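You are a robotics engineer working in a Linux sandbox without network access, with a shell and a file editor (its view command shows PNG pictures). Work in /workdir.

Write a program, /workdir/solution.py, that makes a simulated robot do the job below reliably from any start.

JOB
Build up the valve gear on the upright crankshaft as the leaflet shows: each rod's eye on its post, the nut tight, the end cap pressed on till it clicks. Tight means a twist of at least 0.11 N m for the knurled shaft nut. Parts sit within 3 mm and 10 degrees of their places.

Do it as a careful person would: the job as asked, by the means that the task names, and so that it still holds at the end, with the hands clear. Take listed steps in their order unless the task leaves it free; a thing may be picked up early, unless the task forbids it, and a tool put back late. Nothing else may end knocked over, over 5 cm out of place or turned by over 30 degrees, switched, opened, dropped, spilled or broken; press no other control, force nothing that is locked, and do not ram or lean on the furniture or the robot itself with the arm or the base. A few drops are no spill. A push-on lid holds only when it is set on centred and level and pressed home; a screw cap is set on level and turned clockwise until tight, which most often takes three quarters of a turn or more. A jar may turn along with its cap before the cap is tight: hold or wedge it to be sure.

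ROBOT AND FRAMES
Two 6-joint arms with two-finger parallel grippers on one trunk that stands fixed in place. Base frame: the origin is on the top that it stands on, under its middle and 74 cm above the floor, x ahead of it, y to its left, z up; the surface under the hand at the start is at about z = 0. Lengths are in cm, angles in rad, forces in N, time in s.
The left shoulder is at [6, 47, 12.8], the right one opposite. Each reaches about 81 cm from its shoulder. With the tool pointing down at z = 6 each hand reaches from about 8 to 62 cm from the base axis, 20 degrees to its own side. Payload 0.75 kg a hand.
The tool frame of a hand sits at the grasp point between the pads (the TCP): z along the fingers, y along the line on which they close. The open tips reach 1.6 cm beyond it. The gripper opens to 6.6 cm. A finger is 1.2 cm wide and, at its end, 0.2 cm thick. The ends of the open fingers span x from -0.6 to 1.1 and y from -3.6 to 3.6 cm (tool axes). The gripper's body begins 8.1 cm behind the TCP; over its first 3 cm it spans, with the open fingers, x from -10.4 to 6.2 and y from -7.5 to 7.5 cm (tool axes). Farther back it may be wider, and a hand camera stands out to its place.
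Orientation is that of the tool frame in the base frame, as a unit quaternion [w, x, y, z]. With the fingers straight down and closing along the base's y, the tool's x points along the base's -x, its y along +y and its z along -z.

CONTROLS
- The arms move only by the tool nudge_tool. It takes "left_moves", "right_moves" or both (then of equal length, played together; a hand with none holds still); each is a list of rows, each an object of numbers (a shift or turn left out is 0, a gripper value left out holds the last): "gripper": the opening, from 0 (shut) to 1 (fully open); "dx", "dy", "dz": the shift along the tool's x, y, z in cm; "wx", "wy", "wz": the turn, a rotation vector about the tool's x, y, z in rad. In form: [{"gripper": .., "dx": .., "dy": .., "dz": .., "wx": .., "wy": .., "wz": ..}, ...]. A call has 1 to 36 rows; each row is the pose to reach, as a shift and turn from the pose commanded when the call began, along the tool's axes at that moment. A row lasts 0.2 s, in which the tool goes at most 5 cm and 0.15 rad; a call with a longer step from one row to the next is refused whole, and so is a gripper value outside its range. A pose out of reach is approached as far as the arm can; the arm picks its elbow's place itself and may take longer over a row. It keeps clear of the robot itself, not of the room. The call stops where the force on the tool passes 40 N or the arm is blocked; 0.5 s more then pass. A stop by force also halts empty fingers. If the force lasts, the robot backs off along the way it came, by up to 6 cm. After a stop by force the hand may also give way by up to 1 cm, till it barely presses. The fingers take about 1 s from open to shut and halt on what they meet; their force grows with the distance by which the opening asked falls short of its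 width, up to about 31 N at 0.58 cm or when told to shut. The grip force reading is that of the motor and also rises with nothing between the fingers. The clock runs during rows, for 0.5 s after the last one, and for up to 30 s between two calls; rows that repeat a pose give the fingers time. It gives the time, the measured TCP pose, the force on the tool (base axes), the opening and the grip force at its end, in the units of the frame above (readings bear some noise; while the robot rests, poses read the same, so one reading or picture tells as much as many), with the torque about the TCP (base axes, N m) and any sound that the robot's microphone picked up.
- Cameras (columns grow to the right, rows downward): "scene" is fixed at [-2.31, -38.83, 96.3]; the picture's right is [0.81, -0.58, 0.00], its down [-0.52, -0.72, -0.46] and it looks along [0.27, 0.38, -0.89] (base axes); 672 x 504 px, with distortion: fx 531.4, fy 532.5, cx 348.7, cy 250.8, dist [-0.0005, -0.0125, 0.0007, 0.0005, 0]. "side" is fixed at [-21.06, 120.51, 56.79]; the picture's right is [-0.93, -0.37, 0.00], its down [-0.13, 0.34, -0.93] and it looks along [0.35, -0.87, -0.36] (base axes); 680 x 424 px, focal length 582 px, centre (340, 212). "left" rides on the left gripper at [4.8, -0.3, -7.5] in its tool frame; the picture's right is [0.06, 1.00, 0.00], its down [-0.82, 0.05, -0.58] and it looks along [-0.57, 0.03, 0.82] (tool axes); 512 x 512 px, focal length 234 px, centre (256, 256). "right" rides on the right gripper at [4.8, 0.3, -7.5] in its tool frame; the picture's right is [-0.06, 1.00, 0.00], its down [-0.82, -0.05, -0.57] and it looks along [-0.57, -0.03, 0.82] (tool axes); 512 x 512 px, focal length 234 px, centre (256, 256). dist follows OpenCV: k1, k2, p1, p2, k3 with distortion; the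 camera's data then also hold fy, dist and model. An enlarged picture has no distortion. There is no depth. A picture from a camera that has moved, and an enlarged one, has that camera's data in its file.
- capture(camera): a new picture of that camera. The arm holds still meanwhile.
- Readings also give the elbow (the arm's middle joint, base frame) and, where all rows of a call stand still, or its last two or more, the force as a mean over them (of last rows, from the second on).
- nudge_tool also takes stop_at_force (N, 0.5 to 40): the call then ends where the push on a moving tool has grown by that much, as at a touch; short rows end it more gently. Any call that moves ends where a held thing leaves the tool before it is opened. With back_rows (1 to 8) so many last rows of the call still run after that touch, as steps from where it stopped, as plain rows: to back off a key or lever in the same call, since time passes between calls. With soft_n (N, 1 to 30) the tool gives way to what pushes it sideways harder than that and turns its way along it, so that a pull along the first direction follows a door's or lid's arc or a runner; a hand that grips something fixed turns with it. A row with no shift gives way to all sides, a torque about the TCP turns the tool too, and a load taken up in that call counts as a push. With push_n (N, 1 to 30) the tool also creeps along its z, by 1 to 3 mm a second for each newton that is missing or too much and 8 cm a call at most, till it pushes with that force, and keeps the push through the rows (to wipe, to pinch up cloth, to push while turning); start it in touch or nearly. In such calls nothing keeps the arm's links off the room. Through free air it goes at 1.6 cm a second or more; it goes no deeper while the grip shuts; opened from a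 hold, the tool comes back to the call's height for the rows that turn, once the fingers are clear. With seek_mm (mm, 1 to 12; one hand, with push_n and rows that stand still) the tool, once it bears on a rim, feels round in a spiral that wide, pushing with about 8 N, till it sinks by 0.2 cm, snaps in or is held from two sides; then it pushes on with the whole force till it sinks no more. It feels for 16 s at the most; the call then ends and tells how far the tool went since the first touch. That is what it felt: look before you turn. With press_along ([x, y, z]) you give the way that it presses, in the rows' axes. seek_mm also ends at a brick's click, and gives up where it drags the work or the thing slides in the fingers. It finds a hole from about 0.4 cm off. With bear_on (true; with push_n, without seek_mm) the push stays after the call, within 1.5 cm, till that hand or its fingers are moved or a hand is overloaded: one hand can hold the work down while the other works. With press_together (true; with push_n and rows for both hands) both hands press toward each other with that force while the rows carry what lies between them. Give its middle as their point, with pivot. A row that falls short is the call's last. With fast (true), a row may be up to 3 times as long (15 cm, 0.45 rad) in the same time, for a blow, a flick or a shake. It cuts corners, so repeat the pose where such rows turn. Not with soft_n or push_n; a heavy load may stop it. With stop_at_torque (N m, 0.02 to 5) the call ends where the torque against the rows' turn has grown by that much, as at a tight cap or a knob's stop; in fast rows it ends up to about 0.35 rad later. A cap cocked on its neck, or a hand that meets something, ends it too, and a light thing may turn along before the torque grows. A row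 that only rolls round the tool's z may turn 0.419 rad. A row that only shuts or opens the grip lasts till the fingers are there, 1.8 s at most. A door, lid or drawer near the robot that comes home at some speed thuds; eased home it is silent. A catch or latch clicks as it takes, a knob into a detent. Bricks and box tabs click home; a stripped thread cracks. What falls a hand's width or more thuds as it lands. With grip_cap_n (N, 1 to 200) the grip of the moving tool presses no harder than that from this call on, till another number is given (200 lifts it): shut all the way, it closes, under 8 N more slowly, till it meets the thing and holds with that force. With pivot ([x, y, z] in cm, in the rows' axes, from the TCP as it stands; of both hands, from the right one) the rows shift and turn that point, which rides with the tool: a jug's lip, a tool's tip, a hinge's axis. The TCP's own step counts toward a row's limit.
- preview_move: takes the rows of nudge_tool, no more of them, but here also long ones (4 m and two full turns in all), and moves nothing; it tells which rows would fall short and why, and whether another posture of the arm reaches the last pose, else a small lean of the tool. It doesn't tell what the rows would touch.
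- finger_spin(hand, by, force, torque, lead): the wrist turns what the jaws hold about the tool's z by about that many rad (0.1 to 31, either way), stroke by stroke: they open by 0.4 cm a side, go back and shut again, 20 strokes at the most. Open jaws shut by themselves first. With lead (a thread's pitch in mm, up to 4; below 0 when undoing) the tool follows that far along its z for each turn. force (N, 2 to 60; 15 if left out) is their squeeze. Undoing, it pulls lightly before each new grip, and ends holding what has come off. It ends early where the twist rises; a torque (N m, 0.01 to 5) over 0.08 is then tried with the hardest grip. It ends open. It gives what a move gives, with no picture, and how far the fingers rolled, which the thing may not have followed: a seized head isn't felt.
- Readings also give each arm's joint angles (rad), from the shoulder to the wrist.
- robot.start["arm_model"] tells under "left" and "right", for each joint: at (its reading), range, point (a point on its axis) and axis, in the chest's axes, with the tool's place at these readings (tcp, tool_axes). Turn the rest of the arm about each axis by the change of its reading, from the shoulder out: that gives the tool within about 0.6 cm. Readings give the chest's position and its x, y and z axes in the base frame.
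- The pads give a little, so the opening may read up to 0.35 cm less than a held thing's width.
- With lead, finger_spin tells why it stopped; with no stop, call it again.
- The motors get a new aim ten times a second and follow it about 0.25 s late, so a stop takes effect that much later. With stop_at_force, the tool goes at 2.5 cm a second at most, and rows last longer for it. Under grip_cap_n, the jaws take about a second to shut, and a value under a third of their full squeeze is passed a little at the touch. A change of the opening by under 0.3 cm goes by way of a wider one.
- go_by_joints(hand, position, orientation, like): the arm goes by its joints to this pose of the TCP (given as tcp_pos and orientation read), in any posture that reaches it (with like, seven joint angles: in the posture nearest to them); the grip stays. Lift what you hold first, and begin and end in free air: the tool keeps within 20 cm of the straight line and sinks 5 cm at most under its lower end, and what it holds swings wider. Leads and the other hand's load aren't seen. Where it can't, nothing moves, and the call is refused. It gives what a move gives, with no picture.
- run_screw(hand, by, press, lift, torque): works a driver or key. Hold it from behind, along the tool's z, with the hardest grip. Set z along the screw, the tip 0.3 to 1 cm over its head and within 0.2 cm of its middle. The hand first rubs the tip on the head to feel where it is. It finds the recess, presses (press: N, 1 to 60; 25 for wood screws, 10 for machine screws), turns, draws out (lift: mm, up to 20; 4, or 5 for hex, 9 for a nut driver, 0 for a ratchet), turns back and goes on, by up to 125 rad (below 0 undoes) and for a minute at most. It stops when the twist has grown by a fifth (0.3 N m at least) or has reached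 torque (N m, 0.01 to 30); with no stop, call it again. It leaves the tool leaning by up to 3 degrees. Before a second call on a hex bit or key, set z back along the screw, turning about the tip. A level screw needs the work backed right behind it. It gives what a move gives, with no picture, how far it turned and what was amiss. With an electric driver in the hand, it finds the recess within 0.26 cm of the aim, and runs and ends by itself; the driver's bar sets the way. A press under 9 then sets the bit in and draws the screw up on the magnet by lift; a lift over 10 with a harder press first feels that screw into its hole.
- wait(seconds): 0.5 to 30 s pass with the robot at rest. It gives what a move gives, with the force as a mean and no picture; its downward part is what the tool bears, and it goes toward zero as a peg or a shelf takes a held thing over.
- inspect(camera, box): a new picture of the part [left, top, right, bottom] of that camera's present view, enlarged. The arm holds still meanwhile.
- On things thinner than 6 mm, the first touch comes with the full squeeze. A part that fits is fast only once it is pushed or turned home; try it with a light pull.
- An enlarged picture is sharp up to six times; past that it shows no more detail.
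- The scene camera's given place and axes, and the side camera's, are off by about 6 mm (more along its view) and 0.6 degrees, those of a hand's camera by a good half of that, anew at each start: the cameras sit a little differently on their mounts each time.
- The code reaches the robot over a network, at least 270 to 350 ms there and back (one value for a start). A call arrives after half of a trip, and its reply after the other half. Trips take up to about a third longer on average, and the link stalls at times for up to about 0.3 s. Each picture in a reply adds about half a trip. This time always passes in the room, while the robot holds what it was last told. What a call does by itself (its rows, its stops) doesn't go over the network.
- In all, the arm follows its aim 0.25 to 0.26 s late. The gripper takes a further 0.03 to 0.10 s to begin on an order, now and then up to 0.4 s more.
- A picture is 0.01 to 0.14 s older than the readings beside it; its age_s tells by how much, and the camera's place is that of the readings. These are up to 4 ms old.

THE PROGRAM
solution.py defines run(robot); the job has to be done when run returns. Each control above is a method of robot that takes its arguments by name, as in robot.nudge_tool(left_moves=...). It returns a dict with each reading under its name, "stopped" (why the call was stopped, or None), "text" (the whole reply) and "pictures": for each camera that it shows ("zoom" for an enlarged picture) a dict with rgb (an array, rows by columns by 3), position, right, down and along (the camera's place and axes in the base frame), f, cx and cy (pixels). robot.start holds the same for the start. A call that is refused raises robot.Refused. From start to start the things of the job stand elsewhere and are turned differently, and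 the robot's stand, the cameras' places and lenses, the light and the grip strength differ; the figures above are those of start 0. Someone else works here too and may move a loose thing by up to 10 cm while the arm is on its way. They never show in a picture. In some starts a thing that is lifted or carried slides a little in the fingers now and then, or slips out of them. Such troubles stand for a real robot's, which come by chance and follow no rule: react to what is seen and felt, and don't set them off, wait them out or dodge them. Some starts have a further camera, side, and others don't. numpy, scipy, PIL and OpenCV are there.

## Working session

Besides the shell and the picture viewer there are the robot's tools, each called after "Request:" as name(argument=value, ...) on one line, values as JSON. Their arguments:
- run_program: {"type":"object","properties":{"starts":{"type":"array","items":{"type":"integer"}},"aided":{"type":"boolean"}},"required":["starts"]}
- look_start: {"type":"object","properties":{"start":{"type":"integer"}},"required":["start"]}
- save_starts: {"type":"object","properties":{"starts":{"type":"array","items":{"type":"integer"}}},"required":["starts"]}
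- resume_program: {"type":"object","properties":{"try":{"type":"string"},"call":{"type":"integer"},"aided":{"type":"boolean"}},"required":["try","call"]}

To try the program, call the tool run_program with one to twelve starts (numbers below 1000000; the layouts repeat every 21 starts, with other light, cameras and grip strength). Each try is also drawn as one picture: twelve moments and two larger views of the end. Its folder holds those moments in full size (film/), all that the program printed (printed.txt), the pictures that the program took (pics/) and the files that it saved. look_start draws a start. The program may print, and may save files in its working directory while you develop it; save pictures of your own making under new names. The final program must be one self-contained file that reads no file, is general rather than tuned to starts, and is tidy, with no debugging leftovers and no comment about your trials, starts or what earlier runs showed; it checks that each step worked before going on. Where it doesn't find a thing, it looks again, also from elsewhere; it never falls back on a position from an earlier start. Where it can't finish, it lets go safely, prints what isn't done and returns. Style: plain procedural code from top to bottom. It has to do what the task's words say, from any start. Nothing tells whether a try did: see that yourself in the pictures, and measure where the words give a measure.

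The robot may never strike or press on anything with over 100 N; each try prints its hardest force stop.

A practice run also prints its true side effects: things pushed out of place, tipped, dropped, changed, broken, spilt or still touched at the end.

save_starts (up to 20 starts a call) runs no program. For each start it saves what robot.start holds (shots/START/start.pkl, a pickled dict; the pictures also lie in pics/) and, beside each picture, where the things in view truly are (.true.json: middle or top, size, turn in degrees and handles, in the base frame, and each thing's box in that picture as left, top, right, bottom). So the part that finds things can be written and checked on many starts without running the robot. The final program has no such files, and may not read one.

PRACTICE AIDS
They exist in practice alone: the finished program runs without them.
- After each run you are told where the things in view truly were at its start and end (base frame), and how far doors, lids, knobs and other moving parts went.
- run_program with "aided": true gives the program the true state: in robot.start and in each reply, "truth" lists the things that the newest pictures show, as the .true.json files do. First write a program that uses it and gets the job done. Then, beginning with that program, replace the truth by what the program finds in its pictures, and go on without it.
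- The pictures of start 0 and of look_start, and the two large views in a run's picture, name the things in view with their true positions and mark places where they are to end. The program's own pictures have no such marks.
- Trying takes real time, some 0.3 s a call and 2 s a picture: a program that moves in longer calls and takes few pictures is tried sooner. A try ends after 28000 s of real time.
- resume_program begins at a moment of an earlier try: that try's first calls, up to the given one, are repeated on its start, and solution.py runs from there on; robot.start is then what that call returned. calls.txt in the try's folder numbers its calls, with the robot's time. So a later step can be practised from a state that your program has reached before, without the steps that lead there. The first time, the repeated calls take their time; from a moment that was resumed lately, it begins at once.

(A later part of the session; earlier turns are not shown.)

```bash
cd /workdir; cat dev/src/e_travel.py dev/src/f_calibrate.py
```

```text
# ---------------------------------------------------------------- keeping clear of things

TRAVEL_HEIGHT = 25.0


def grid(xs, ys, zs):
    return np.stack(np.meshgrid(xs, ys, zs), -1).reshape(-1, 3)


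HAND_BODY = np.vstack([grid([-2.2, 0.2, 2.7], np.linspace(-7.5, 7.5, 11), [-8.1, -11]),
                       grid([4.2, 6.2], [-1.5, 0, 1.5], [-6.8, -9.5]),
                       grid([-4, -6, -8.2, -10.4], [-2.6, -0.9, 0.9, 2.6], [-10, -14]),
                       grid([-3.5, 0, 3.5], [-3.5, 0, 3.5], [-14, -17, -20, -23])])


def finger_points(opening):
    points = grid([-0.4, 0.9], [0, 0.5, 1], [TIP, 0.8, -0.2, -1.5, -3, -4.5, -6, -7.5])
    back = TIP - points[:, 2]
    points[:, 0] += np.sign(points[:, 0]) * 0.1 * back
    points[:, 1] = opening / 2 + 0.1 * back + points[:, 1] * (0.25 + 0.33 * back)
    return np.vstack([points, points * [1, -1, 1]])


def arm_points(hand, q, opening):
    T, elbow, wrist = links(hand, q + state[hand]["errors"][:6])
    forearm = wrist + np.outer(np.linspace(0, 1, 12), elbow - wrist) - 3.5 * UP
    own = [HAND_BODY, finger_points(opening)]
    if state[hand]["holds"]:
        own.append(outline_points(state[hand]["holds"], state[hand]["held"]))
    return np.vstack([apply(T, np.vstack(own)), forearm])


def pillars():
    """Upright cylinders (x, y, radius, bottom, top) round the stand, its rods, and the robot's mast and feet."""
    local = [(0, 0, 0.9, 0, STUD_TOP + 0.6), (0, 0, 3.0, SHAFT_FOOT, SHOULDER_TOP + 0.4), (0, 0, 2.2, 0, SHAFT_FOOT)]
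    for x, y, top in POSTS.values():
        local += [(x * k, y * k, 0.9, top - 1 if k < 1 else 0, top + PIN_LENGTH) for k in (0.5, 0.75, 1)]
    local = np.array(local)
    local[:, :2] = apply(state["stand"], np.c_[local[:, :2], local[:, 3]])[:, :2]
    return np.vstack([local, [(0, 0, 3.0, 0, 100), (0, 0, 5.5, 0, 6), (6, 47, 7.0, 0, 12), (6, -47, 7.0, 0, 12)]])


def clearance(hand, q, opening=FULL_OPENING, floor=None):
    """How far the arm stays from the stand, the mast, the leaflet, the walls and a given height, and its body from the trays."""
    points, around = arm_points(hand, q, opening), pillars()
    beside = np.hypot(points[:, :1] - around[:, 0], points[:, 1:2] - around[:, 1]) - around[:, 2]
    above = np.maximum(points[:, 2:] - around[:, 4], around[:, 3] - points[:, 2:])
    gaps = np.where((beside > 0) & (above > 0), np.hypot(beside, above), np.maximum(beside, above))
    x, y, z = apply(inv(state["leaflet"]), points).T
    leaflet = np.max([z * np.sin(LEAFLET_LEAN) - x * np.cos(LEAFLET_LEAN), -x, abs(y) - 21, z - 26.5], axis=0) - 0.6
    waist, shoulder = q[:2] + state[hand]["errors"][:2]
    elbow_out = 30 * np.sin(-shoulder) * np.sin(waist) + 5.5 * abs(np.cos(waist)) + 2 * abs(np.sin(waist))
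    walls = min(points[:, 1].min() + 53, 2 * (8.6 - elbow_out) + 20 * (hand == "left"))
    gap = min(gaps.min(), leaflet.min(), walls, points[:len(HAND_BODY), 2].min() - 1.2)
    return gap if floor is None else min(gap, points[:, 2].min() - floor)


def effort(a, b):
    return (abs(b - a) * [1.4, 1.4, 1.1, 1, 1, 0.6]).max() + 0.1 * abs(b - a).sum()


def some_posture(hand, start, goal, dice):
    """A random posture with the fingers more or less down, its waist and wrist roll between those of two others."""
    while True:
        waist, roll = (start + (goal - start) * np.clip(dice.uniform(-0.7, 1.7, 6), 0, 1))[[0, 5]]
        way = about_z(-SIDE[hand] * (waist + dice.normal(0, 0.05)))[:, 0]
        place = np.r_[(SHOULDER[hand] + dice.uniform(22, 55) * way)[:2], dice.uniform(9, 32)]
        q = solve(hand, hand_down(hand, place, np.arctan2(-way[1], -way[0]), dice.uniform(-0.4, 0.7)))
        if q is not None:
            return np.r_[q[:5], roll]


def route(hand, start, goal):
    """Postures to go through, joint by joint, so that the arm keeps clear of things; None if there are none."""
    opening, dice = state[hand]["width"], state["dice"]
    room = lambda q: clearance(hand, q, opening, floor=2.5)
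    tight = [(q, room(q)) for q in (start, goal)]

    def clear(a, b):
        count = int(effort(a, b) / 0.06) + 2
        for i in sorted(range(1, count + 1), key=lambda i: i * 0.618 % 1):
            q = a + (b - a) * i / count
            if room(q) < min(2.5, *(gap - 0.2 + 4 * effort(end, q) for end, gap in tight)):
                return False
        return True

    def shortened(path):
        far = next(i for i in range(len(path) - 1, 0, -1) if i == 1 or clear(path[0], path[i]))
        return [path[far]] + (shortened(path[far:]) if far < len(path) - 1 else [])

    if clear(start, goal):
        return [goal]
    vias = sorted((some_posture(hand, start, goal, dice) for _ in range(150)), key=lambda q: effort(start, q) + effort(q, goal))
    for via in vias[:60]:
        if clear(start, via) and clear(via, goal):
            return [via, goal]
    trees = [[start]], [[goal]]
    for attempt in range(1200):
        grown, other, wish = trees[attempt % 2], trees[1 - attempt % 2], some_posture(hand, start, goal, dice)
        branch = min(grown, key=lambda path: effort(path[-1], wish))
        q = branch[-1] + (wish - branch[-1]) * min(1, dice.uniform(0.1, 0.8) / effort(branch[-1], wish))
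        if clear(branch[-1], q):
            grown.append(branch + [q])
            meeting = min(other, key=lambda path: effort(path[-1], q))
            if clear(q, meeting[-1]):
                return shortened((branch + [q] + meeting[::-1])[::1 - 2 * (attempt % 2)])
    return None


def travel(hand, goal):
    path = route(hand, state[hand]["q"], goal)
    if path is None:
        raise Trouble("no clear way for the %s arm" % hand)
    for q in path:
        swing(hand, q)


def park(hand):
    home = hand_down(hand, (40, 37 * SIDE[hand], TRAVEL_HEIGHT), np.pi)
    if norm((tool_pose(hand) - home)[:3, 3]) > 4:
        travel(hand, solve(hand, home))


def make_way(hand):
    park(HANDS[1 - HANDS.index(hand)])


# ---------------------------------------------------------------- looking, and learning the arms' errors

def behind_fingers(hand, opening=None):
    """A test of which points in the hand camera's frame the fingers hide."""
    mount, half = camera_mount(hand), (opening or state[hand]["width"]) / 2

    def covered(seen):
        ray = apply(mount, seen) - mount[:3, 3]
        out = np.zeros(len(seen), bool)
        for x, reach in ((-1.5, -1.7), (-0.7, 0.4), (-0.25, TIP), (0.3, TIP), (0.9, TIP), (1.3, -0.5), (2.0, -3.5)):
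            t = (x - mount[0, 3]) / np.minimum(ray[:, 0], -1e-6)
            p = mount[:3, 3] + t[:, None] * ray
            out |= (t < 1.05) & (p[:, 2] < reach) & ((abs(p[:, 1]) > half - 0.12 + 0.1 * (TIP - p[:, 2])) | (p[:, 2] < -5.5))
        return out
    return covered


def behind(model, T, also):
    """A test of which points in a camera's frame are hidden by a model at the pose T, or by what another test knows."""
    back = inv(T)
    return lambda seen: hidden(apply(back, seen), back[:3, 3], model["solids"]) | also(seen)


def behind_hand(hand):
    """A test of which points in the hand camera's frame the fingers, or the part in them, hide."""
    name = state[hand]["holds"]
    return behind(PARTS[name], inv(camera_mount(hand)) @ state[hand]["held"], behind_fingers(hand)) if name else behind_fingers(hand)


def behind_work(hand):
    """A test of which points in the hand camera's frame the hand, the stand or the leaflet hides."""
    camera, normal = camera_pose(hand), np.array([np.cos(LEAFLET_LEAN), 0, -np.sin(LEAFLET_LEAN)])
    nearer = behind({"solids": built_stand()["solids"][1:]}, inv(camera) @ state["stand"], behind_hand(hand))
    T = inv(state["leaflet"]) @ camera

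    def covered(seen):
        points, eye = apply(T, seen), T[:3, 3]
        through = eye + (points - eye) * (eye @ normal / ((eye - points) @ normal + 1e-9))[:, None]
        return nearer(seen) | ((points @ normal > 0) & (abs(through[:, 1]) < 21) & (through[:, 2] < 26.5))
    return covered


def photograph(hand, points=None, margin=1.15):
    """A picture by the hand's camera, enlarged on these points of the room if any are given."""
    if points is None:
        return state["robot"].capture(camera=hand)["pictures"][hand]
    at = pixels(state[hand]["lens"], apply(inv(camera_pose(hand)), points))
    half = float(np.clip(np.ptp(at, axis=0).max() / 2 * margin, 43, 255))
    x, y = np.clip((at.min(0) + at.max(0)) / 2, half, 511 - half).tolist()
    return state["robot"].inspect(camera=hand, box=[x - half, y - half, x + half, y + half])["pictures"]["zoom"]


def viewpoint(hand, target, distance, lean, roll, sway=0.0, ahead=0.2):
    """Joint readings that put target at a distance from the camera, in the clear part of its picture."""
    way = outward(hand, target)
    R = turn(sway * way) @ hand_down(hand, target, np.arctan2(-way[1], -way[0]) + roll, lean)[:3, :3]
    return solve(hand, pose(target - R @ (MOUNT[hand][:3, 3] + distance * np.array([-np.sin(ahead), 0, np.cos(ahead)])), R))


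def search_stand(picture, camera, covered):
    """The best match for the stand in a picture: its score and its pose in the room."""
    centre, size, cell = np.array([30, 0, PLATE_TOP]), 160, 0.4
    spectrum = smooth_spectrum(plan_view(picture, camera, centre, size, cell, covered), 0.7)
    guesses = []
    for yaw in np.radians(np.arange(-180, 180, 4)):
        scores = match_map(spectrum, PLATE, camera, centre, upright(*centre[:2], 0, yaw), cell)
        row, column = np.unravel_index(scores.argmax(), scores.shape)
        guesses.append((scores.max(), *(centre[:2] + (np.array([column, row]) - size // 2) * cell), 0, yaw))
    found = []
    for guess in sorted(guesses, reverse=True)[:4]:
        T = fit([picture], PLATE, inv(camera) @ upright(*guess[1:]), 8, 0.3, (1, 1, 1, 0.06, 0.06, 0.06), covered, 1.5)[0]
        T, score, _ = fit([picture], built_stand(), T, 5, 0.2, (0.5, 0.5, 0.5, 0.04, 0.04, 0.04), covered)
        found.append((score, camera @ T))
    return max(found, key=lambda f: f[0])


def adjust():
    """Least squares for the joints' zero errors, the cameras' seats and the stand's place, from all sightings.
    Returns how badly each sighting agrees with the result."""
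    spread = np.r_[np.tile([0.035] * 6 + [0.35] * 3 + [0.006] * 3, 2), 100, 100, 100]
    x = np.r_[state["left"]["errors"], state["right"]["errors"], state["stand"][:2, 3], heading(state["stand"])]

    def misfit(x, hand, q, seen):
        errors = x[12 * HANDS.index(hand):][:12]
        camera = to_pose(errors[6:]) @ MOUNT[hand]
        if q is None:
            return to_vector(inv(seen) @ inv(camera))
        return to_vector(inv(seen) @ inv(links(hand, q + errors[:6])[0] @ camera) @ upright(x[24], x[25], 0, x[26]))

    for _ in range(3):
        H, pull = np.diag(spread ** -2.0), -np.r_[x[:24], 0, 0, 0] * spread ** -2.0
        for hand, q, seen, weight in state["sightings"]:
            r, J = misfit(x, hand, q, seen), np.zeros((6, 27))
            for i in [*range(12 * HANDS.index(hand), 12 * HANDS.index(hand) + 12), 24, 25, 26]:
                J[:, i] = (misfit(x + 1e-5 * np.eye(27)[i], hand, q, seen) - r) / 1e-5
            H, pull = H + J.T @ weight @ J, pull - J.T @ weight @ r
        x = x + np.linalg.solve(H, pull)
    state["left"]["errors"], state["right"]["errors"], state["stand"] = x[:12], x[12:24], upright(x[24], x[25], 0, x[26])
    return [misfit(x, *sighting) @ weight @ misfit(x, *sighting) for *sighting, weight in state["sightings"]]


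def stand_corners():
    return apply(state["stand"], np.vstack([grid([-4.8, 7.8], [-9.5, 9.5], [0]), [(0, 0, STUD_TOP)],
                                            [(x, y, top + PIN_LENGTH) for x, y, top in POSTS.values()]]))


def sight_stand(hand, first):
    """Fits the stand in a new picture and notes the sighting; drops any that is at odds with the others."""
    picture, camera, covered = photograph(hand, None if first else stand_corners(), 1.3), camera_pose(hand), behind_fingers(hand)
    for T in (None if first else state["stand"], None):
        T = inv(camera) @ (search_stand(picture, camera, covered)[1] if T is None else T)
        T = fit([picture], PLATE, T, 16, 0.3, (1, 1, 1, 0.04, 0.04, 0.04), covered, 1.5)[0]
        T, score, doubt = fit([picture], bare_stand(), T, 6, 0.15, (0.5, 0.5, 0.5, 0.04, 0.04, 0.04), covered)
        print('sight',hand,'%.2f'%score)
        if score > 0.72 and norm((camera @ T - state["stand"])[:3, 3]) < 7:
            state["sightings"].append((hand, state[hand]["q"], T, inv(doubt + np.diag([0.06] * 3 + [0.002] * 3) ** 2)))
            misfits = [misfit * (q is not None) for misfit, (_, q, *_) in zip(adjust(), state["sightings"])]
            print('misfits',np.array(misfits).round())
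            if stand_sightings(hand) > 3 and max(misfits) > 30:
                del state["sightings"][np.argmax(misfits)]
                adjust()
            return


def stand_sightings(hand):
    return sum(other == hand and q is not None for other, q, *_ in state["sightings"])


def sight_fingers(hand, picture):
    """Fits the open fingers in a picture, which shows where the camera sits on the hand."""
    fits = [fit([picture], finger_edges(state[hand]["width"]), inv(shifted(MOUNT[hand], shift)), 8, 0.1, [0.3] * 3 + [0.004] * 3)
            for shift in grid([-0.5, 0, 0.5], [-0.3, 0.3], [-0.5, 0, 0.5])]
    T, score, doubt = max(fits, key=lambda f: f[1])
    print('fingers',hand,'%.2f'%score)
    if score > 0.78:
        state["sightings"].append((hand, None, T, inv(doubt + np.diag([0.04] * 3 + [0.01] * 3) ** 2)))
        adjust()
    return score > 0.78


def calibrate(hand, wanted):
    """Views the stand in postures that differ widely, which shows how far the arm's readings are off."""
    target, tried = apply(state["stand"], (0, 0, 5)), []
    fingers_seen = sight_fingers(hand, state["robot"].start["pictures"][hand])
    make_way(hand)
    while len(tried) < wanted + 6 and (stand_sightings(hand) < wanted or not fingers_seen):
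        first = stand_sightings(hand) == 0
        views = [viewpoint(hand, target, distance, lean, roll, sway) for distance in (26, 31)
                 for lean in (-0.15, 0.1, 0.35, 0.6) for roll in (-2.4, -1.2, 0, 1.2, 2.4) for sway in (-0.25, 0, 0.25)]
        views = [q for q in views if q is not None and clearance(hand, q) > (5 if first else 3)]
        if not views:
            break
        if first:
            q = sorted(views, key=lambda q: norm(q - state[hand]["q"]))[min(3 * len(tried), len(views) - 1)]
        else:
            q = max(views, key=lambda q: min(norm((q - old) * [2, 2, 2, 1.5, 1.5, 0.6]) for old in tried))
        travel(hand, q)
        tried.append(q)
        sight_stand(hand, first)
        fingers_seen = fingers_seen or sight_fingers(hand, photograph(hand))
    if stand_sightings(hand) < 2:
        raise Trouble("the %s hand's camera does not make out the stand" % hand)


def start_views():
    """The first pictures, each with its camera's pose and a test of what the fingers hide."""
    pictures = state["robot"].start["pictures"]
    return ([(pictures[hand], camera_pose(hand, state[hand]["first"]), behind_fingers(hand, FULL_OPENING)) for hand in HANDS]
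            + [(pictures["scene"], given_pose(pictures["scene"]), None)])


def find_stand():
    """Finds the stand in the first pictures, or else in new ones from higher up."""
    views = start_views()
    for hand, yaw in zip(HANDS * 3, (0, 0, 0.8, -0.8, -0.8, 0.8)):
        score, T = max((search_stand(*view) for view in views), key=lambda f: f[0])
        print('stand score %.2f'%score)
        if score > 0.62:
            state["stand"] = upright(T[0, 3], T[1, 3], 0, heading(T))
            return
        slide(hand, hand_down(hand, (28, 18 * SIDE[hand], TRAVEL_HEIGHT + 1), np.pi + yaw, 0.15))
        views = [(photograph(hand), camera_pose(hand), behind_fingers(hand))]
    raise Trouble("the stand is not found")


def find_leaflet():
    """Finds the leaflet, which stands behind the work, so that the hands can keep off it."""
    points, ways = edges(leaflet_edges(), np.array([-20, 0, 30]), 1.3)
    places, best = grid(np.arange(38, 66, 0.7), np.arange(-45, 45, 0.7), [0]), []
    views = [(picture, inv(camera), fft.ifft2(smooth_spectrum(edge_field(tones(picture, 0.7)), 2.0)))
             for picture, camera, _ in start_views()]
    for yaw in np.radians(np.arange(-10, 11, 2)):
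        scores = 0
        for picture, back, field in views:
            at, ahead = (pixels(picture, apply(back, places[:, None] + p @ about_z(yaw).T)) for p in (points, points + 0.1 * ways))
            use, along = inside(picture, at), (ahead - at) @ [1, 1j]
            columns, rows = np.rint(at * use[..., None]).astype(int).transpose(2, 0, 1)
            scores = scores - (field[rows, columns] * np.conj(along) ** 2 / (abs(along) ** 2 + 1e-9) * use).real.mean(1)
        best.append((scores.max(), upright(*places[scores.argmax()], yaw)))
    state["leaflet"] = max(best, key=lambda f: f[0])[1]
```

```bash
cd /workdir; cat dev/src/g_survey.py
```

```text
# ---------------------------------------------------------------- finding and measuring the parts

def flat_scores(picture, model, T):
    """For each turn of a part about its axis, in steps of 3 degrees, how clearly the picture has the bore's flat there."""
    a, radii = np.radians(np.arange(0, 360, 3)), np.arange(0.42, 0.7, 0.01)
    points = np.stack([np.outer(np.cos(a), radii), np.outer(np.sin(a), radii), np.full((120, len(radii)), model["height"])], -1)
    view = np.log(tones_at(picture, apply(T, points), 1.4))
    slope = norm(np.gradient(view, axis=1), axis=2)
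    slope = slope / (slope.max(1, keepdims=True) + 0.02)
    span = np.arange(-11, 12)
    columns = np.rint((BORE_FLAT / np.cos(np.radians(3 * span)) - 0.42) / 0.01).astype(int)
    rows = (np.arange(120)[:, None] + 60 + span) % 120
    return (slope[rows, columns] - slope[:, 18:23].max(1)[rows]).mean(1)


def measure(picture, camera, name, guess, span, turns, prior, covered=None, about_ring=False):
    """Searches round a guess for a part, up to span away and at the given turns; returns its pose and score."""
    model = PARTS[name]
    local, centre = inv(guess) @ camera, np.r_[(0, 0) if about_ring else model["centre"], model["height"]]
    size = 160
    cell = max(2.2 * (span + model["radius"] + 3 * about_ring) / size, 0.04)
    spectrum = smooth_spectrum(plan_view(picture, local, centre, size, cell, covered), max(0.7, 0.05 / cell))
    ticks = (np.arange(size) - size // 2) * cell
    near = np.hypot(*np.meshgrid(ticks, ticks)) <= span
    found = []
    for yaw in [0] if model["even"] else turns:
        place = pose(centre) @ upright(0, 0, 0, yaw) @ pose(-centre)
        scores = match_map(spectrum, model, local, centre, place, cell) * near
        row, column = np.unravel_index(scores.argmax(), scores.shape)
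        found.append((scores.max(), shifted(place, (ticks[column], ticks[row], 0))))
    T = inv(local) @ max(found, key=lambda f: f[0])[1]
    scale = picture["f"] / T[2, 3]
    step = max(0.04, 5 / scale)
    T, score, _ = fit([picture], model, T, np.clip(0.1 * scale, 4, 14), step, prior, covered, 2.0)
    if model["keyed"] and not model["centre"].any() and len(turns) > 12:
        T = T @ upright(0, 0, 0, np.radians(3 * flat_scores(picture, model, T).argmax()))
    T, score, _ = fit([picture], model, T, 4, step, prior, covered)
    return camera @ T, score


def likeness(picture, camera, name, T, covered):
    """How well the picture has both a part's outline and its inner marks, in their place and direction."""
    model, local, size, cell = PARTS[name], inv(T) @ camera, 160, 0.07
    centre = np.r_[model["centre"], model["height"]]
    spectrum = smooth_spectrum(plan_view(picture, local, centre, size, cell, covered), 0.5)
    with_edges = lambda which: {**model, "solids": [(*solid[:3], which) for solid in model["solids"]]}
    halves = ({**model, "marks": []}, with_edges("")) if model["marks"] else (with_edges("tb"), with_edges("s"))
    shares = [match_map(spectrum, half, local, centre, np.eye(4), cell)[size // 2, size // 2] for half in halves]
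    return np.sqrt(np.maximum(shares, 0).prod())


def colour_of(picture, camera, name, T):
    model = PARTS[name]
    points = grid(np.linspace(2.4, 4.6, 6), [-0.15, 0.15], [0.8]) if model["length"] else around(UP * model["height"], model["face"])
    r, g, b = np.median(tones_at(picture, apply(inv(camera) @ T, points)[None], 0.7)[0], 0) - 25
    if g > 1.25 * r + 8:
        return "green"
    return "glare" if min(r, g) > 220 else "gold" if r - b > 0.19 * (r + b) + 8 else "dark" if r < 70 else "grey"


def renamed(item, name):
    """The same sheave, taken for one whose flat lies another way."""
    old, new = (complex(*PARTS[n]["centre"]) for n in (item["name"], name))
    return {**item, "name": name, "pose": item["pose"] @ upright(0, 0, 0, np.angle(old / new))}


def named_by_flat(picture, camera, item):
    """A sheave under the name that its flat and its colour bear out best."""
    def support(other):
        scores = flat_scores(picture, PARTS[other["name"]], inv(camera) @ other["pose"])
        colour = colour_of(picture, camera, other["name"], other["pose"])
        return scores[np.arange(-3, 4)].max() + 0.2 * (colour in PARTS[other["name"]]["colours"])

    return max((renamed(item, name) for name in SHEAVES), key=support)


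def overlap(a, b):
    return any(gap_to_part(p["name"], p["pose"], middle(q["name"], q["pose"])[None, :2])[0] < 0.2 for p, q in ((a, b), (b, a)))


def floor_at(point):
    x, y, _ = apply(inv(state["stand"]), point)
    return PLATE_TOP if -4.8 < x < 7.8 and abs(y) < 9.5 else 0.2


def ring_candidates(picture, camera, covered, centre, half):
    """Places where the picture has the circles of some part, the clearest first."""
    size, cell, eye = 32 * int(half / 1.6 + 3), 0.1, camera[:3, 3]
    plane = np.r_[centre[:2], floor_at(centre) + 1]
    spectrum, found = smooth_spectrum(plan_view(picture, camera, plane, size, cell, covered), 0.6), []
    for name in [name for name in PARTS if name not in SHEAVES[1:] and not PARTS[name]["over"]]:
        z, *radii = PARTS[name]["rings"]
        scale = (eye[2] - plane[2]) / (eye[2] - plane[2] + 1 - z)
        scores = match_map(spectrum, {"solids": [], "marks": [(0, 0, r * scale, 0) for r in radii]}, camera, plane, pose(plane), cell)
        for row, column in zip(*np.nonzero((scores == ndimage.maximum_filter(scores, 15)) & (scores > 0.38))):
            ray = plane + np.array([column - size // 2, row - size // 2, 0]) * cell - eye
            floor = floor_at(eye + ray)
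            place = np.r_[(eye + ray * (floor + z - eye[2]) / ray[2])[:2], floor]
            found.append((scores[row, column] + PARTS[name]["lead"], name, place))
    return sorted(found, key=lambda f: -f[0])[:40]


def spot_parts(picture, camera, covered, centre, half):
    """The loose parts that a picture shows round centre."""
    found = []
    for promise, name, place in ring_candidates(picture, camera, covered, centre, half):
        model, is_rod = PARTS[name], PARTS[name]["length"] > 0
        if any(other["score"] > promise + 0.1 and gap_to_part(other["name"], other["pose"], place[None, :2])[0] < 0 for other in found):
            continue
        guess = pose(place - np.r_[model["centre"], 0] * (not is_rod))
        T, _ = measure(picture, camera, name, guess, 0.5, np.radians(np.arange(0, 360, 5 if is_rod else 20)),
                       (0.3, 0.3, 0.25, 0.01, 0.01, 0.1), covered, is_rod)
        colour = colour_of(picture, camera, name, T)
        item = {"name": name, "pose": upright(*T[:3, 3], heading(T)), "sure": False}
        if name in SHEAVES:
            item = renamed(item, next((other for other in SHEAVES if colour in PARTS[other]["colours"]), name))
        doubts = sum(old["name"] == item["name"] and overlap(old, item) for old in state["doubted"])
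        match = likeness(picture, camera, name, T, covered) - 0.15 * (doubts + (colour not in PARTS[item["name"]]["colours"]))
        if match > 0.45:
            found = with_part(found, {**item, "score": match + model["lead"]})
    return found


def with_part(items, item):
    """The list with item in place of weaker sightings at its place."""
    rivals = [other for other in items if overlap(other, item)]
    if any(other["sure"] > item["sure"] or other["sure"] == item["sure"] and other["score"] > item["score"] for other in rivals):
        return items
    return [other for other in items if not overlap(other, item)] + [item]


def forget(item):
    state["loose"] = [other for other in state["loose"] if other is not item]


def note_clutter(picture, camera, covered, centre, half):
    """Notes where on the table the picture shows edges: rims, parts and other things that lie there."""
    size, cell, centre = int(half / 0.125) * 2, 0.125, np.r_[centre[:2], 0.8]
    rows, columns = np.nonzero(abs(plan_view(picture, camera, centre, size, cell, covered)) > 0.75)
    old = state["clutter"]
    seen = apply(inv(camera), np.c_[old, np.full(len(old), centre[2])])
    renewed = inside(picture, pixels(picture, seen)) & ~covered(seen) & (abs(old - centre[:2]).max(1) < half)
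    state["clutter"] = np.vstack([old[~renewed], (np.c_[columns, rows] - size // 2) * cell + centre[:2]])


def overlook(target, turned=0.0, half=14):
    """Brings a hand's camera over a place on the table and notes what lies round it."""
    views = []
    for hand in HANDS:
        for lean in (0, 0.2, -0.25, 0.4, -0.5, 0.6):
            for roll_by in (0, 0.8, -0.8):
                q = viewpoint(hand, target, 32, lean, roll_by + turned, 0, 0.12)
                if q is not None and clearance(hand, q, floor=15) > 2.5:
                    views.append((abs(lean) + 0.1 * abs(roll_by) + 0.01 * norm(target - SHOULDER[hand]), hand, q))
    if not views:
        return
    _, hand, q = min(views, key=lambda view: view[0])
    make_way(hand)
    if state[hand]["width"] < FULL_OPENING - 0.3:
        grip(hand, FULL_OPENING)
    travel(hand, q)
    view = photograph(hand, around(target, half), 1.0), camera_pose(hand), behind_work(hand)
    note_clutter(*view, target, half)
    items = spot_parts(*view, target, half)
    note_survey(hand,view,target,items)
    for item in items:
        state["loose"] = with_part(state["loose"], item)


def table_places(shift=0.0):
    """Places from which the pictures cover all that the hands can reach."""
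    return [np.array([x - shift, y + shift, 0.5]) for row, y in enumerate(np.arange(-33.5, 39, 18)) for x in (15, 33, 51)[::(-1) ** row]]


def best_sighting(name):
    """The likeliest loose part of that name; a sheave that has not been seen from close by may be any sheave."""
    items = [item for item in state["loose"] if item["name"] == name or name in SHEAVES and item["name"] in SHEAVES and not item["sure"]]
    return max(items, key=lambda item: (item["name"] == name, item["score"]), default=None)


def find(name):
    """A sighting of a loose part. Where there is none, looks near where it was lost, then everywhere, twice."""
    lost, state["lost"] = state["lost"], None
    shifts = [] if lost is None else [(0, 0), (7, 7), (-7, 7), (-7, -7), (7, -7)]
    views = [(np.r_[lost[:2] + shift, 0.5], 0) for shift in shifts]
    views += [(place, 1.0) for place in table_places()] + [(place, -1.0) for place in table_places(6)]
    for place, turned in views:
        if best_sighting(name):
            break
        overlook(place, turned)
    if not best_sighting(name):
        raise Missing("the %s is not found" % name)
    return best_sighting(name)
```

```bash
cd /workdir; cat dev/src/h_handle.py
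```

```text
# ---------------------------------------------------------------- picking up and putting down

HOVER = 5.0
OVER_STUD = STUD_TOP + 1.9


def opening_for(name):
    return min(PARTS[name]["width"] + 1.2, FULL_OPENING)


def held_pose(hand, q=None):
    return tool_pose(hand, q) @ state[hand]["held"]


def at_height(T, z):
    return shifted(T, UP * (z - T[2, 3]))


def eased(hand, T, held, most=0.16):
    """Joint readings that hold a part at T, tipped away from the shoulder no more than the arm's reach requires."""
    for lean in np.arange(0, most + 0.001, 0.02):
        R = turn(lean * np.cross(outward(hand, T[:3, 3]), UP))
        q = solve(hand, pose(T[:3, 3], R @ T[:3, :3]) @ inv(held))
        if q is not None:
            return q
    return None


def delivery(hand, index, held):
    """The pose in which the hand can set a part that it holds this way on its seat, or None."""
    name, seat = STEPS[index]
    seat = state["stand"] @ seat
    if not PARTS[name]["keyed"]:
        way = -outward(hand, seat[:3, 3])
        seat = seat @ upright(0, 0, 0, np.arctan2(way[1], way[0]) - heading(seat @ inv(held)))
    rod = PARTS[name]["length"] > 0
    level_from = seat[2, 3] + 2 if rod else max(seat[2, 3], SHOULDER_TOP) + 0.5
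    path = [eased(hand, seat, held, 0), eased(hand, at_height(seat, level_from), held, 0.04),
            eased(hand, at_height(seat, OVER_STUD), held)]
    if any(q is None or abs(q[5]) > JOINT_HIGH[5] - 0.08 for q in path) or rod and held[0, 0] < 0:
        return None
    return seat


def column_is_clear(hand, T, opening):
    """Whether the tool can go straight between T and its hovering place above."""
    path = [solve(hand, shifted(T, UP * rise)) for rise in (-0.4, 0, HOVER / 2, HOVER)]
    return (all(q is not None and abs(q[5]) < JOINT_HIGH[5] - 0.04 for q in path) and np.ptp([q[5] for q in path]) < 1
            and all(clearance(hand, q, opening) > 0.6 for q in path[1:]))


def pitched(yaw, pitch):
    """The hand's orientation with the camera's side toward yaw and lowered by pitch."""
    return about_z(yaw) @ about_y(pitch) @ HEAD_DOWN


def grasp_pose(name, T, R):
    """A leaning hand pinches near the lower corner of its pads, high enough for both fingertips to clear the table."""
    model, corner = PARTS[name], 0.7 * np.clip(R[2, 0], -0.55, 0.55)
    height = (0.46 - abs(corner)) * abs(R[2, 0]) + max(model["tips"], 0.1 + (opening_for(name) / 2 + 0.1) * abs(R[2, 1]))
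    on_axis = PINCH[0] * (name == "nut" and R[2, 2] < -0.999)
    return pose(middle(name, T) + T[:3, 2] * height - R @ (PINCH - (corner + on_axis, 0, 0)), R)


def grips(hand, item, level_only=False):
    """Tool poses in which the hand can take a loose part, each with its cost, the best first."""
    name, T = item["name"], item["pose"]
    model, place, found = PARTS[name], middle(name, T), []
    near = state["clutter"][norm(state["clutter"] - place[:2], axis=1) < 6]
    near = near[gap_to_part(name, T, near) > 0.35]
    near = np.c_[near, np.full(len(near), place[2] + 0.8)]
    if model["length"] or 0 < model["over"] < 3:
        yaws = heading(T) + np.array([0, np.pi])
    else:
        yaws = np.angle(outward(hand, place)[:2] @ [1, 1j]) + np.radians(np.arange(0, 360, 10))
    turns = [pitched(yaw, 0) for yaw in yaws]
    if not level_only:
        turns += [hand_down(hand, place, yaw, lean)[:3, :3] for lean in np.arange(-5, 5) * 0.15 if lean for yaw in yaws]
        turns += [pitched(yaw, pitch) for pitch in (-0.7, -0.6, -0.45, -0.25, 0.25, 0.45, 0.6, 0.7) for yaw in yaws]
    for R in turns:
        goal = grasp_pose(name, T, R)
        q = solve(hand, goal)
        if q is None:
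            continue
        beyond = abs(apply(inv(goal), near) - PINCH)[:, :2] - (0.55, opening_for(name) / 2 + 0.6)
        clutter = np.exp(-(np.maximum(beyond, 0) ** 2).sum(1) / 0.3 ** 2).sum() / 15
        lean = 8 * (0.65 - R[2, 0]) if model["over"] else 3 * np.arccos(min(-R[2, 2], 1))
        shunned = sum(4 * (old[:3, 1] @ R[:, 1]) ** 8 for old in state["shunned"] if norm((old - goal)[:2, 3]) < 2)
        change = to_vector(inv(tool_pose(hand)) @ shifted(goal, UP * HOVER))
        stay = 0.5 * item.get("looks", 0) * (norm(change[:3]) < 3 and norm(change[3:]) < 0.12)
        found.append((clutter + lean + 10 * abs(R[:, 1] @ T[:3, 2]) + shunned + 0.15 * abs(q[5]) - stay, goal))
    return ((cost, goal) for cost, goal in sorted(found, key=lambda f: f[0]) if column_is_clear(hand, goal, opening_for(name)))


def direct_grips(item, index):
    """For each hand that can take a part straight to its seat, the cost and tool pose of its best grip."""
    for hand in HANDS if item["name"] == STEPS[index][0] and tilt(item["pose"]) < 0.05 else ():
        far = norm((state["stand"][:3, 3] - SHOULDER[hand])[:2])
        for cost, goal in grips(hand, item, True) if far < 59 else ():
            if delivery(hand, index, inv(goal) @ item["pose"]) is not None:
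                yield cost + 0.25 * max(far - 50, 0), hand, goal
                break


def best_grip(item, index):
    """The hand and tool pose for taking a loose part, and whether it can go straight to its seat so held."""
    found = [(*option, True) for option in direct_grips(item, index)]
    found += [(cost + 3, hand, goal, False) for hand in HANDS for cost, goal in islice(grips(hand, item), 1)]
    if not found:
        forget(item)
        state["doubted"].append(item)
        raise Trouble("the %s lies out of reach" % item["name"])
    return min(found, key=lambda f: f[0])[1:]


def closer_sighting(picture, camera, covered, item):
    """Measures a loose part in a picture from close by; returns the new sighting, or None if it is not there."""
    name, prior = item["name"], (0.3, 0.3, 0.3, 0.01, 0.01, 0.1)
    turns = np.radians(np.arange(0, 360, 4 if PARTS[name]["length"] else 10))
    T = measure(picture, camera, name, item["pose"], 2.0, turns, prior, covered)[0]
    if name in SHEAVES:
        item = named_by_flat(picture, camera, {"name": name, "pose": T})
        name = item["name"]
        T = measure(picture, camera, name, item["pose"], 0.3, [0], prior, covered)[0]
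    match = likeness(picture, camera, name, T, covered)
    note('look',name,picture,inv(camera)@T,match,to_vector(inv(item["pose"])@T),covered=covered)
    if match < 0.42:
        return None
    return {"name": name, "pose": upright(*T[:3, 3], heading(T)), "score": match + PARTS[name]["lead"], "sure": True}


def look_at_part(hand, item):
    """Puts a sighting from close by in place of an earlier one, and returns it."""
    name, camera, covered = item["name"], camera_pose(hand), behind_work(hand)
    centre, half = middle(name, item["pose"]), min(PARTS[name]["radius"] + 2.2, 5)
    picture = photograph(hand, np.vstack([around(centre, half), outline_points(name, item["pose"])]), 1.05)
    note_clutter(picture, camera, covered, centre, half + 1)
    forget(item)
    seen = closer_sighting(picture, camera, covered, item)
    if seen is None:
        state["doubted"].append(item)
        state["lost"] = centre
        raise Trouble("the %s is not where it was seen" % name)
    seen["looks"] = item.get("looks", 0) + 1
    state["loose"] = [other for other in state["loose"] if not overlap(other, seen)] + [seen]
    return seen


def look_at_held(hand, on_stand=False):
    """Measures how the part sits in the fingers and notes it. Returns whether it is seen there."""
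    name, guess, camera = state[hand]["holds"], held_pose(hand), camera_pose(hand)
    picture, covered = photograph(hand, outline_points(name, guess), 1.25), behind_fingers(hand)
    if on_stand:
        covered = behind(bare_stand(), inv(camera) @ state["stand"], covered)
    turns = np.radians(np.arange(-20, 21, 4) if on_stand or PARTS[name]["length"] else np.arange(0, 360, 10))
    T, score = measure(picture, camera, name, guess, 0.8, turns, (0.3, 0.3, 0.3, 0.1, 0.1, 0.1), covered)
    note('held',name,picture,inv(camera)@T,score,to_vector(inv(guess)@T),covered=covered)
    if score > PARTS[name]["least"]:
        state[hand]["held"] = inv(tool_pose(hand)) @ T
    return score > PARTS[name]["least"]


def fingers_hold(hand, name):
    return -(0.9 if PARTS[name]["over"] else 0.35) < state[hand]["width"] - PARTS[name]["width"] < 0.12


def take(hand, item, goal):
    name, held, item["looks"] = item["name"], inv(goal) @ item["pose"], 0
    slide(hand, shifted(goal, UP * 1.7), opening=opening_for(name))
    home_in(hand, shifted(item["pose"], UP * 1.7), held, 0.2, 0.6, 0.06)
    state["shunned"].append(goal)
    for height in (0.7, 0):
        slide(hand, shifted(goal, UP * height), 1.0)
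        if (tool_pose(hand) - goal)[2, 3] > height + 0.3 and state["reply"][hand + "_ft_force"][2] > 12:
            raise Trouble("a fingertip lands on something beside the %s" % name)
    home_in(hand, item["pose"], held, 0.12, 0.12, 0.03, 4)
    if (tool_pose(hand) - goal)[2, 3] > 0.3:
        raise Trouble("the fingers do not get down beside the %s" % name)
    print('at grasp',(tool_pose(hand)-goal)[:3,3])
    grip(hand, 0)
    print('width',state[hand]['width'],state['reply'][hand+'_grasp_force'])
    if not fingers_hold(hand, name):
        raise Trouble("the fingers did not close on the %s" % name)
    state["shunned"].pop()
    state[hand].update(holds=name, held=held)
    forget(item)
    state["clutter"] = state["clutter"][gap_to_part(name, item["pose"], state["clutter"]) > 0.6]
    slide(hand, shifted(tool_pose(hand), UP * HOVER))


def open_fingers(hand):
    name, state[hand]["holds"] = state[hand]["holds"], None
    grip(hand, opening_for(name))


def free_spots(name):
    """Poses for a part on the bare table or a tray's floor, the roomiest and handiest first."""
    taken = cKDTree(np.vstack([state["clutter"], apply(state["stand"], grid(np.arange(-5, 8), np.arange(-9, 10), [0]))[:, :2],
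                               *[outline_points(item["name"], item["pose"])[:, :2] for item in state["loose"]]]))
    found = []
    for x, y, _ in grid(np.arange(10, 47, 2.0), np.arange(-36, 37, 2.0), [0]):
        for yaw in np.radians(np.arange(0, 360, 30)):
            T = upright(x, y, 0, yaw) @ pose(-np.r_[PARTS[name]["centre"], 0])
            room = min(taken.query(np.vstack([outline_points(name, T)[:, :2], (x, y)]))[0].min(), 2.5)
            if room < 0.8 and not PARTS[name]["length"]:
                break
            if room > 0.8:
                found.append((np.hypot(x - 14, y) / 10 - room, T))
    return [T for _, T in sorted(found, key=lambda f: f[0])]


def set_down(hand, index):
    """Puts the held part where a hand can take it on to its seat."""
    look_at_held(hand)
    name, held = state[hand]["holds"], state[hand]["held"]
    for T in free_spots(name):
        if column_is_clear(hand, T @ inv(held), opening_for(name)) and (
                PARTS[name]["over"] or any(direct_grips({"name": name, "pose": T}, index))):
            break
    else:
        raise Trouble("there is no free place for the %s" % name)
    travel(hand, solve(hand, at_height(T, HOVER) @ inv(held)))
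    look_at_held(hand)
    slide(hand, at_height(T, 1.2) @ inv(state[hand]["held"]))
    slide(hand, at_height(T, -0.35) @ inv(state[hand]["held"]), 0.6, free=False)
    T = held_pose(hand)
    print('set down at',T[:3,3],tilt(T))
    if T[2, 3] > 0.8:
        state["clutter"] = np.vstack([state["clutter"], outline_points(name, T)[:, :2]])
        raise Trouble("something lies where the %s was to go" % name)
    open_fingers(hand)
    state["loose"].append({"name": name, "pose": upright(*T[:2, 3], np.clip(T[2, 3], 0, 0.4), heading(T)), "score": 2, "sure": True})
    slide(hand, shifted(tool_pose(hand), UP * HOVER))


def tip_upright(hand):
    """Tips a part that was taken up fallen over, and lets it settle upright. Returns False if the grip does not allow that."""
    name, held = state[hand]["holds"], state[hand]["held"]
    wanted = PARTS[name]["over"] - np.arcsin(held[0, 2])
    pitch = min(wanted, 1.35 if PARTS[name]["over"] > 3 else 1.0)
    if wanted - pitch > 1.2 or 0 < PARTS[name]["over"] < 3 and held[0, 0] < 0:
        return False
    height = max(PARTS[name]["radius"] + 0.4, 1.9 - ((HAND_BODY - PINCH) @ pitched(0, pitch)[2]).min())
    for spot in free_spots("flywheel"):
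        goal = pose(spot[:3, 3] + UP * height, pitched(heading(spot), pitch)) @ pose(-PINCH)
        if column_is_clear(hand, goal, opening_for(name)) and route(hand, state[hand]["q"], solve(hand, shifted(goal, UP * HOVER))):
            break
    else:
        return False
    travel(hand, solve(hand, shifted(goal, UP * HOVER)))
    slide(hand, goal, 1.5)
    print('tip',name,'%.2f %.2f %.1f'%(wanted,pitch,height),goal[:3,3],state[hand]['q'])
    open_fingers(hand)
    state["lost"] = spot[:3, 3]
    slide(hand, shifted(goal, UP * HOVER))
    return True


def hover_over(index):
    """Brings a hand over the part of a step and measures it.
    Returns the sighting, the hand, its grasp and whether that leads straight to the seat."""
    name, item = STEPS[index][0], None
    for _ in range(9):
        seen = item is not None and item["name"] in postures(name)
        item = item if seen else find(name)
        hand, goal, direct = best_grip(item, index)
        change = to_vector(inv(tool_pose(hand)) @ shifted(goal, UP * HOVER))
        if seen and norm(change[:3]) < 3 and norm(change[3:]) < 0.5:
            return item, hand, goal, direct
        make_way(hand)
        if state[hand]["width"] < min(opening_for(name) + 2, FULL_OPENING) - 0.3:
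            grip(hand, FULL_OPENING)
        travel(hand, solve(hand, shifted(goal, UP * HOVER)))
        item = look_at_part(hand, item)
    raise Trouble("there is no way to take the %s" % name)


def fetch(index):
    """Takes up the part of a step so that it can be put on; returns the hand that holds it."""
    for _ in range(5):
        item, hand, goal, direct = hover_over(index)
        print('take',item['name'],hand,'direct',direct,item['pose'][:3,3],'lean %.2f'%np.arccos(-goal[2,2]))
        take(hand, item, goal)
        if direct:
            return hand
        if not (PARTS[item["name"]]["over"] and tip_upright(hand)):
            set_down(hand, index)
    raise Trouble("the %s cannot be brought within reach" % STEPS[index][0])
```

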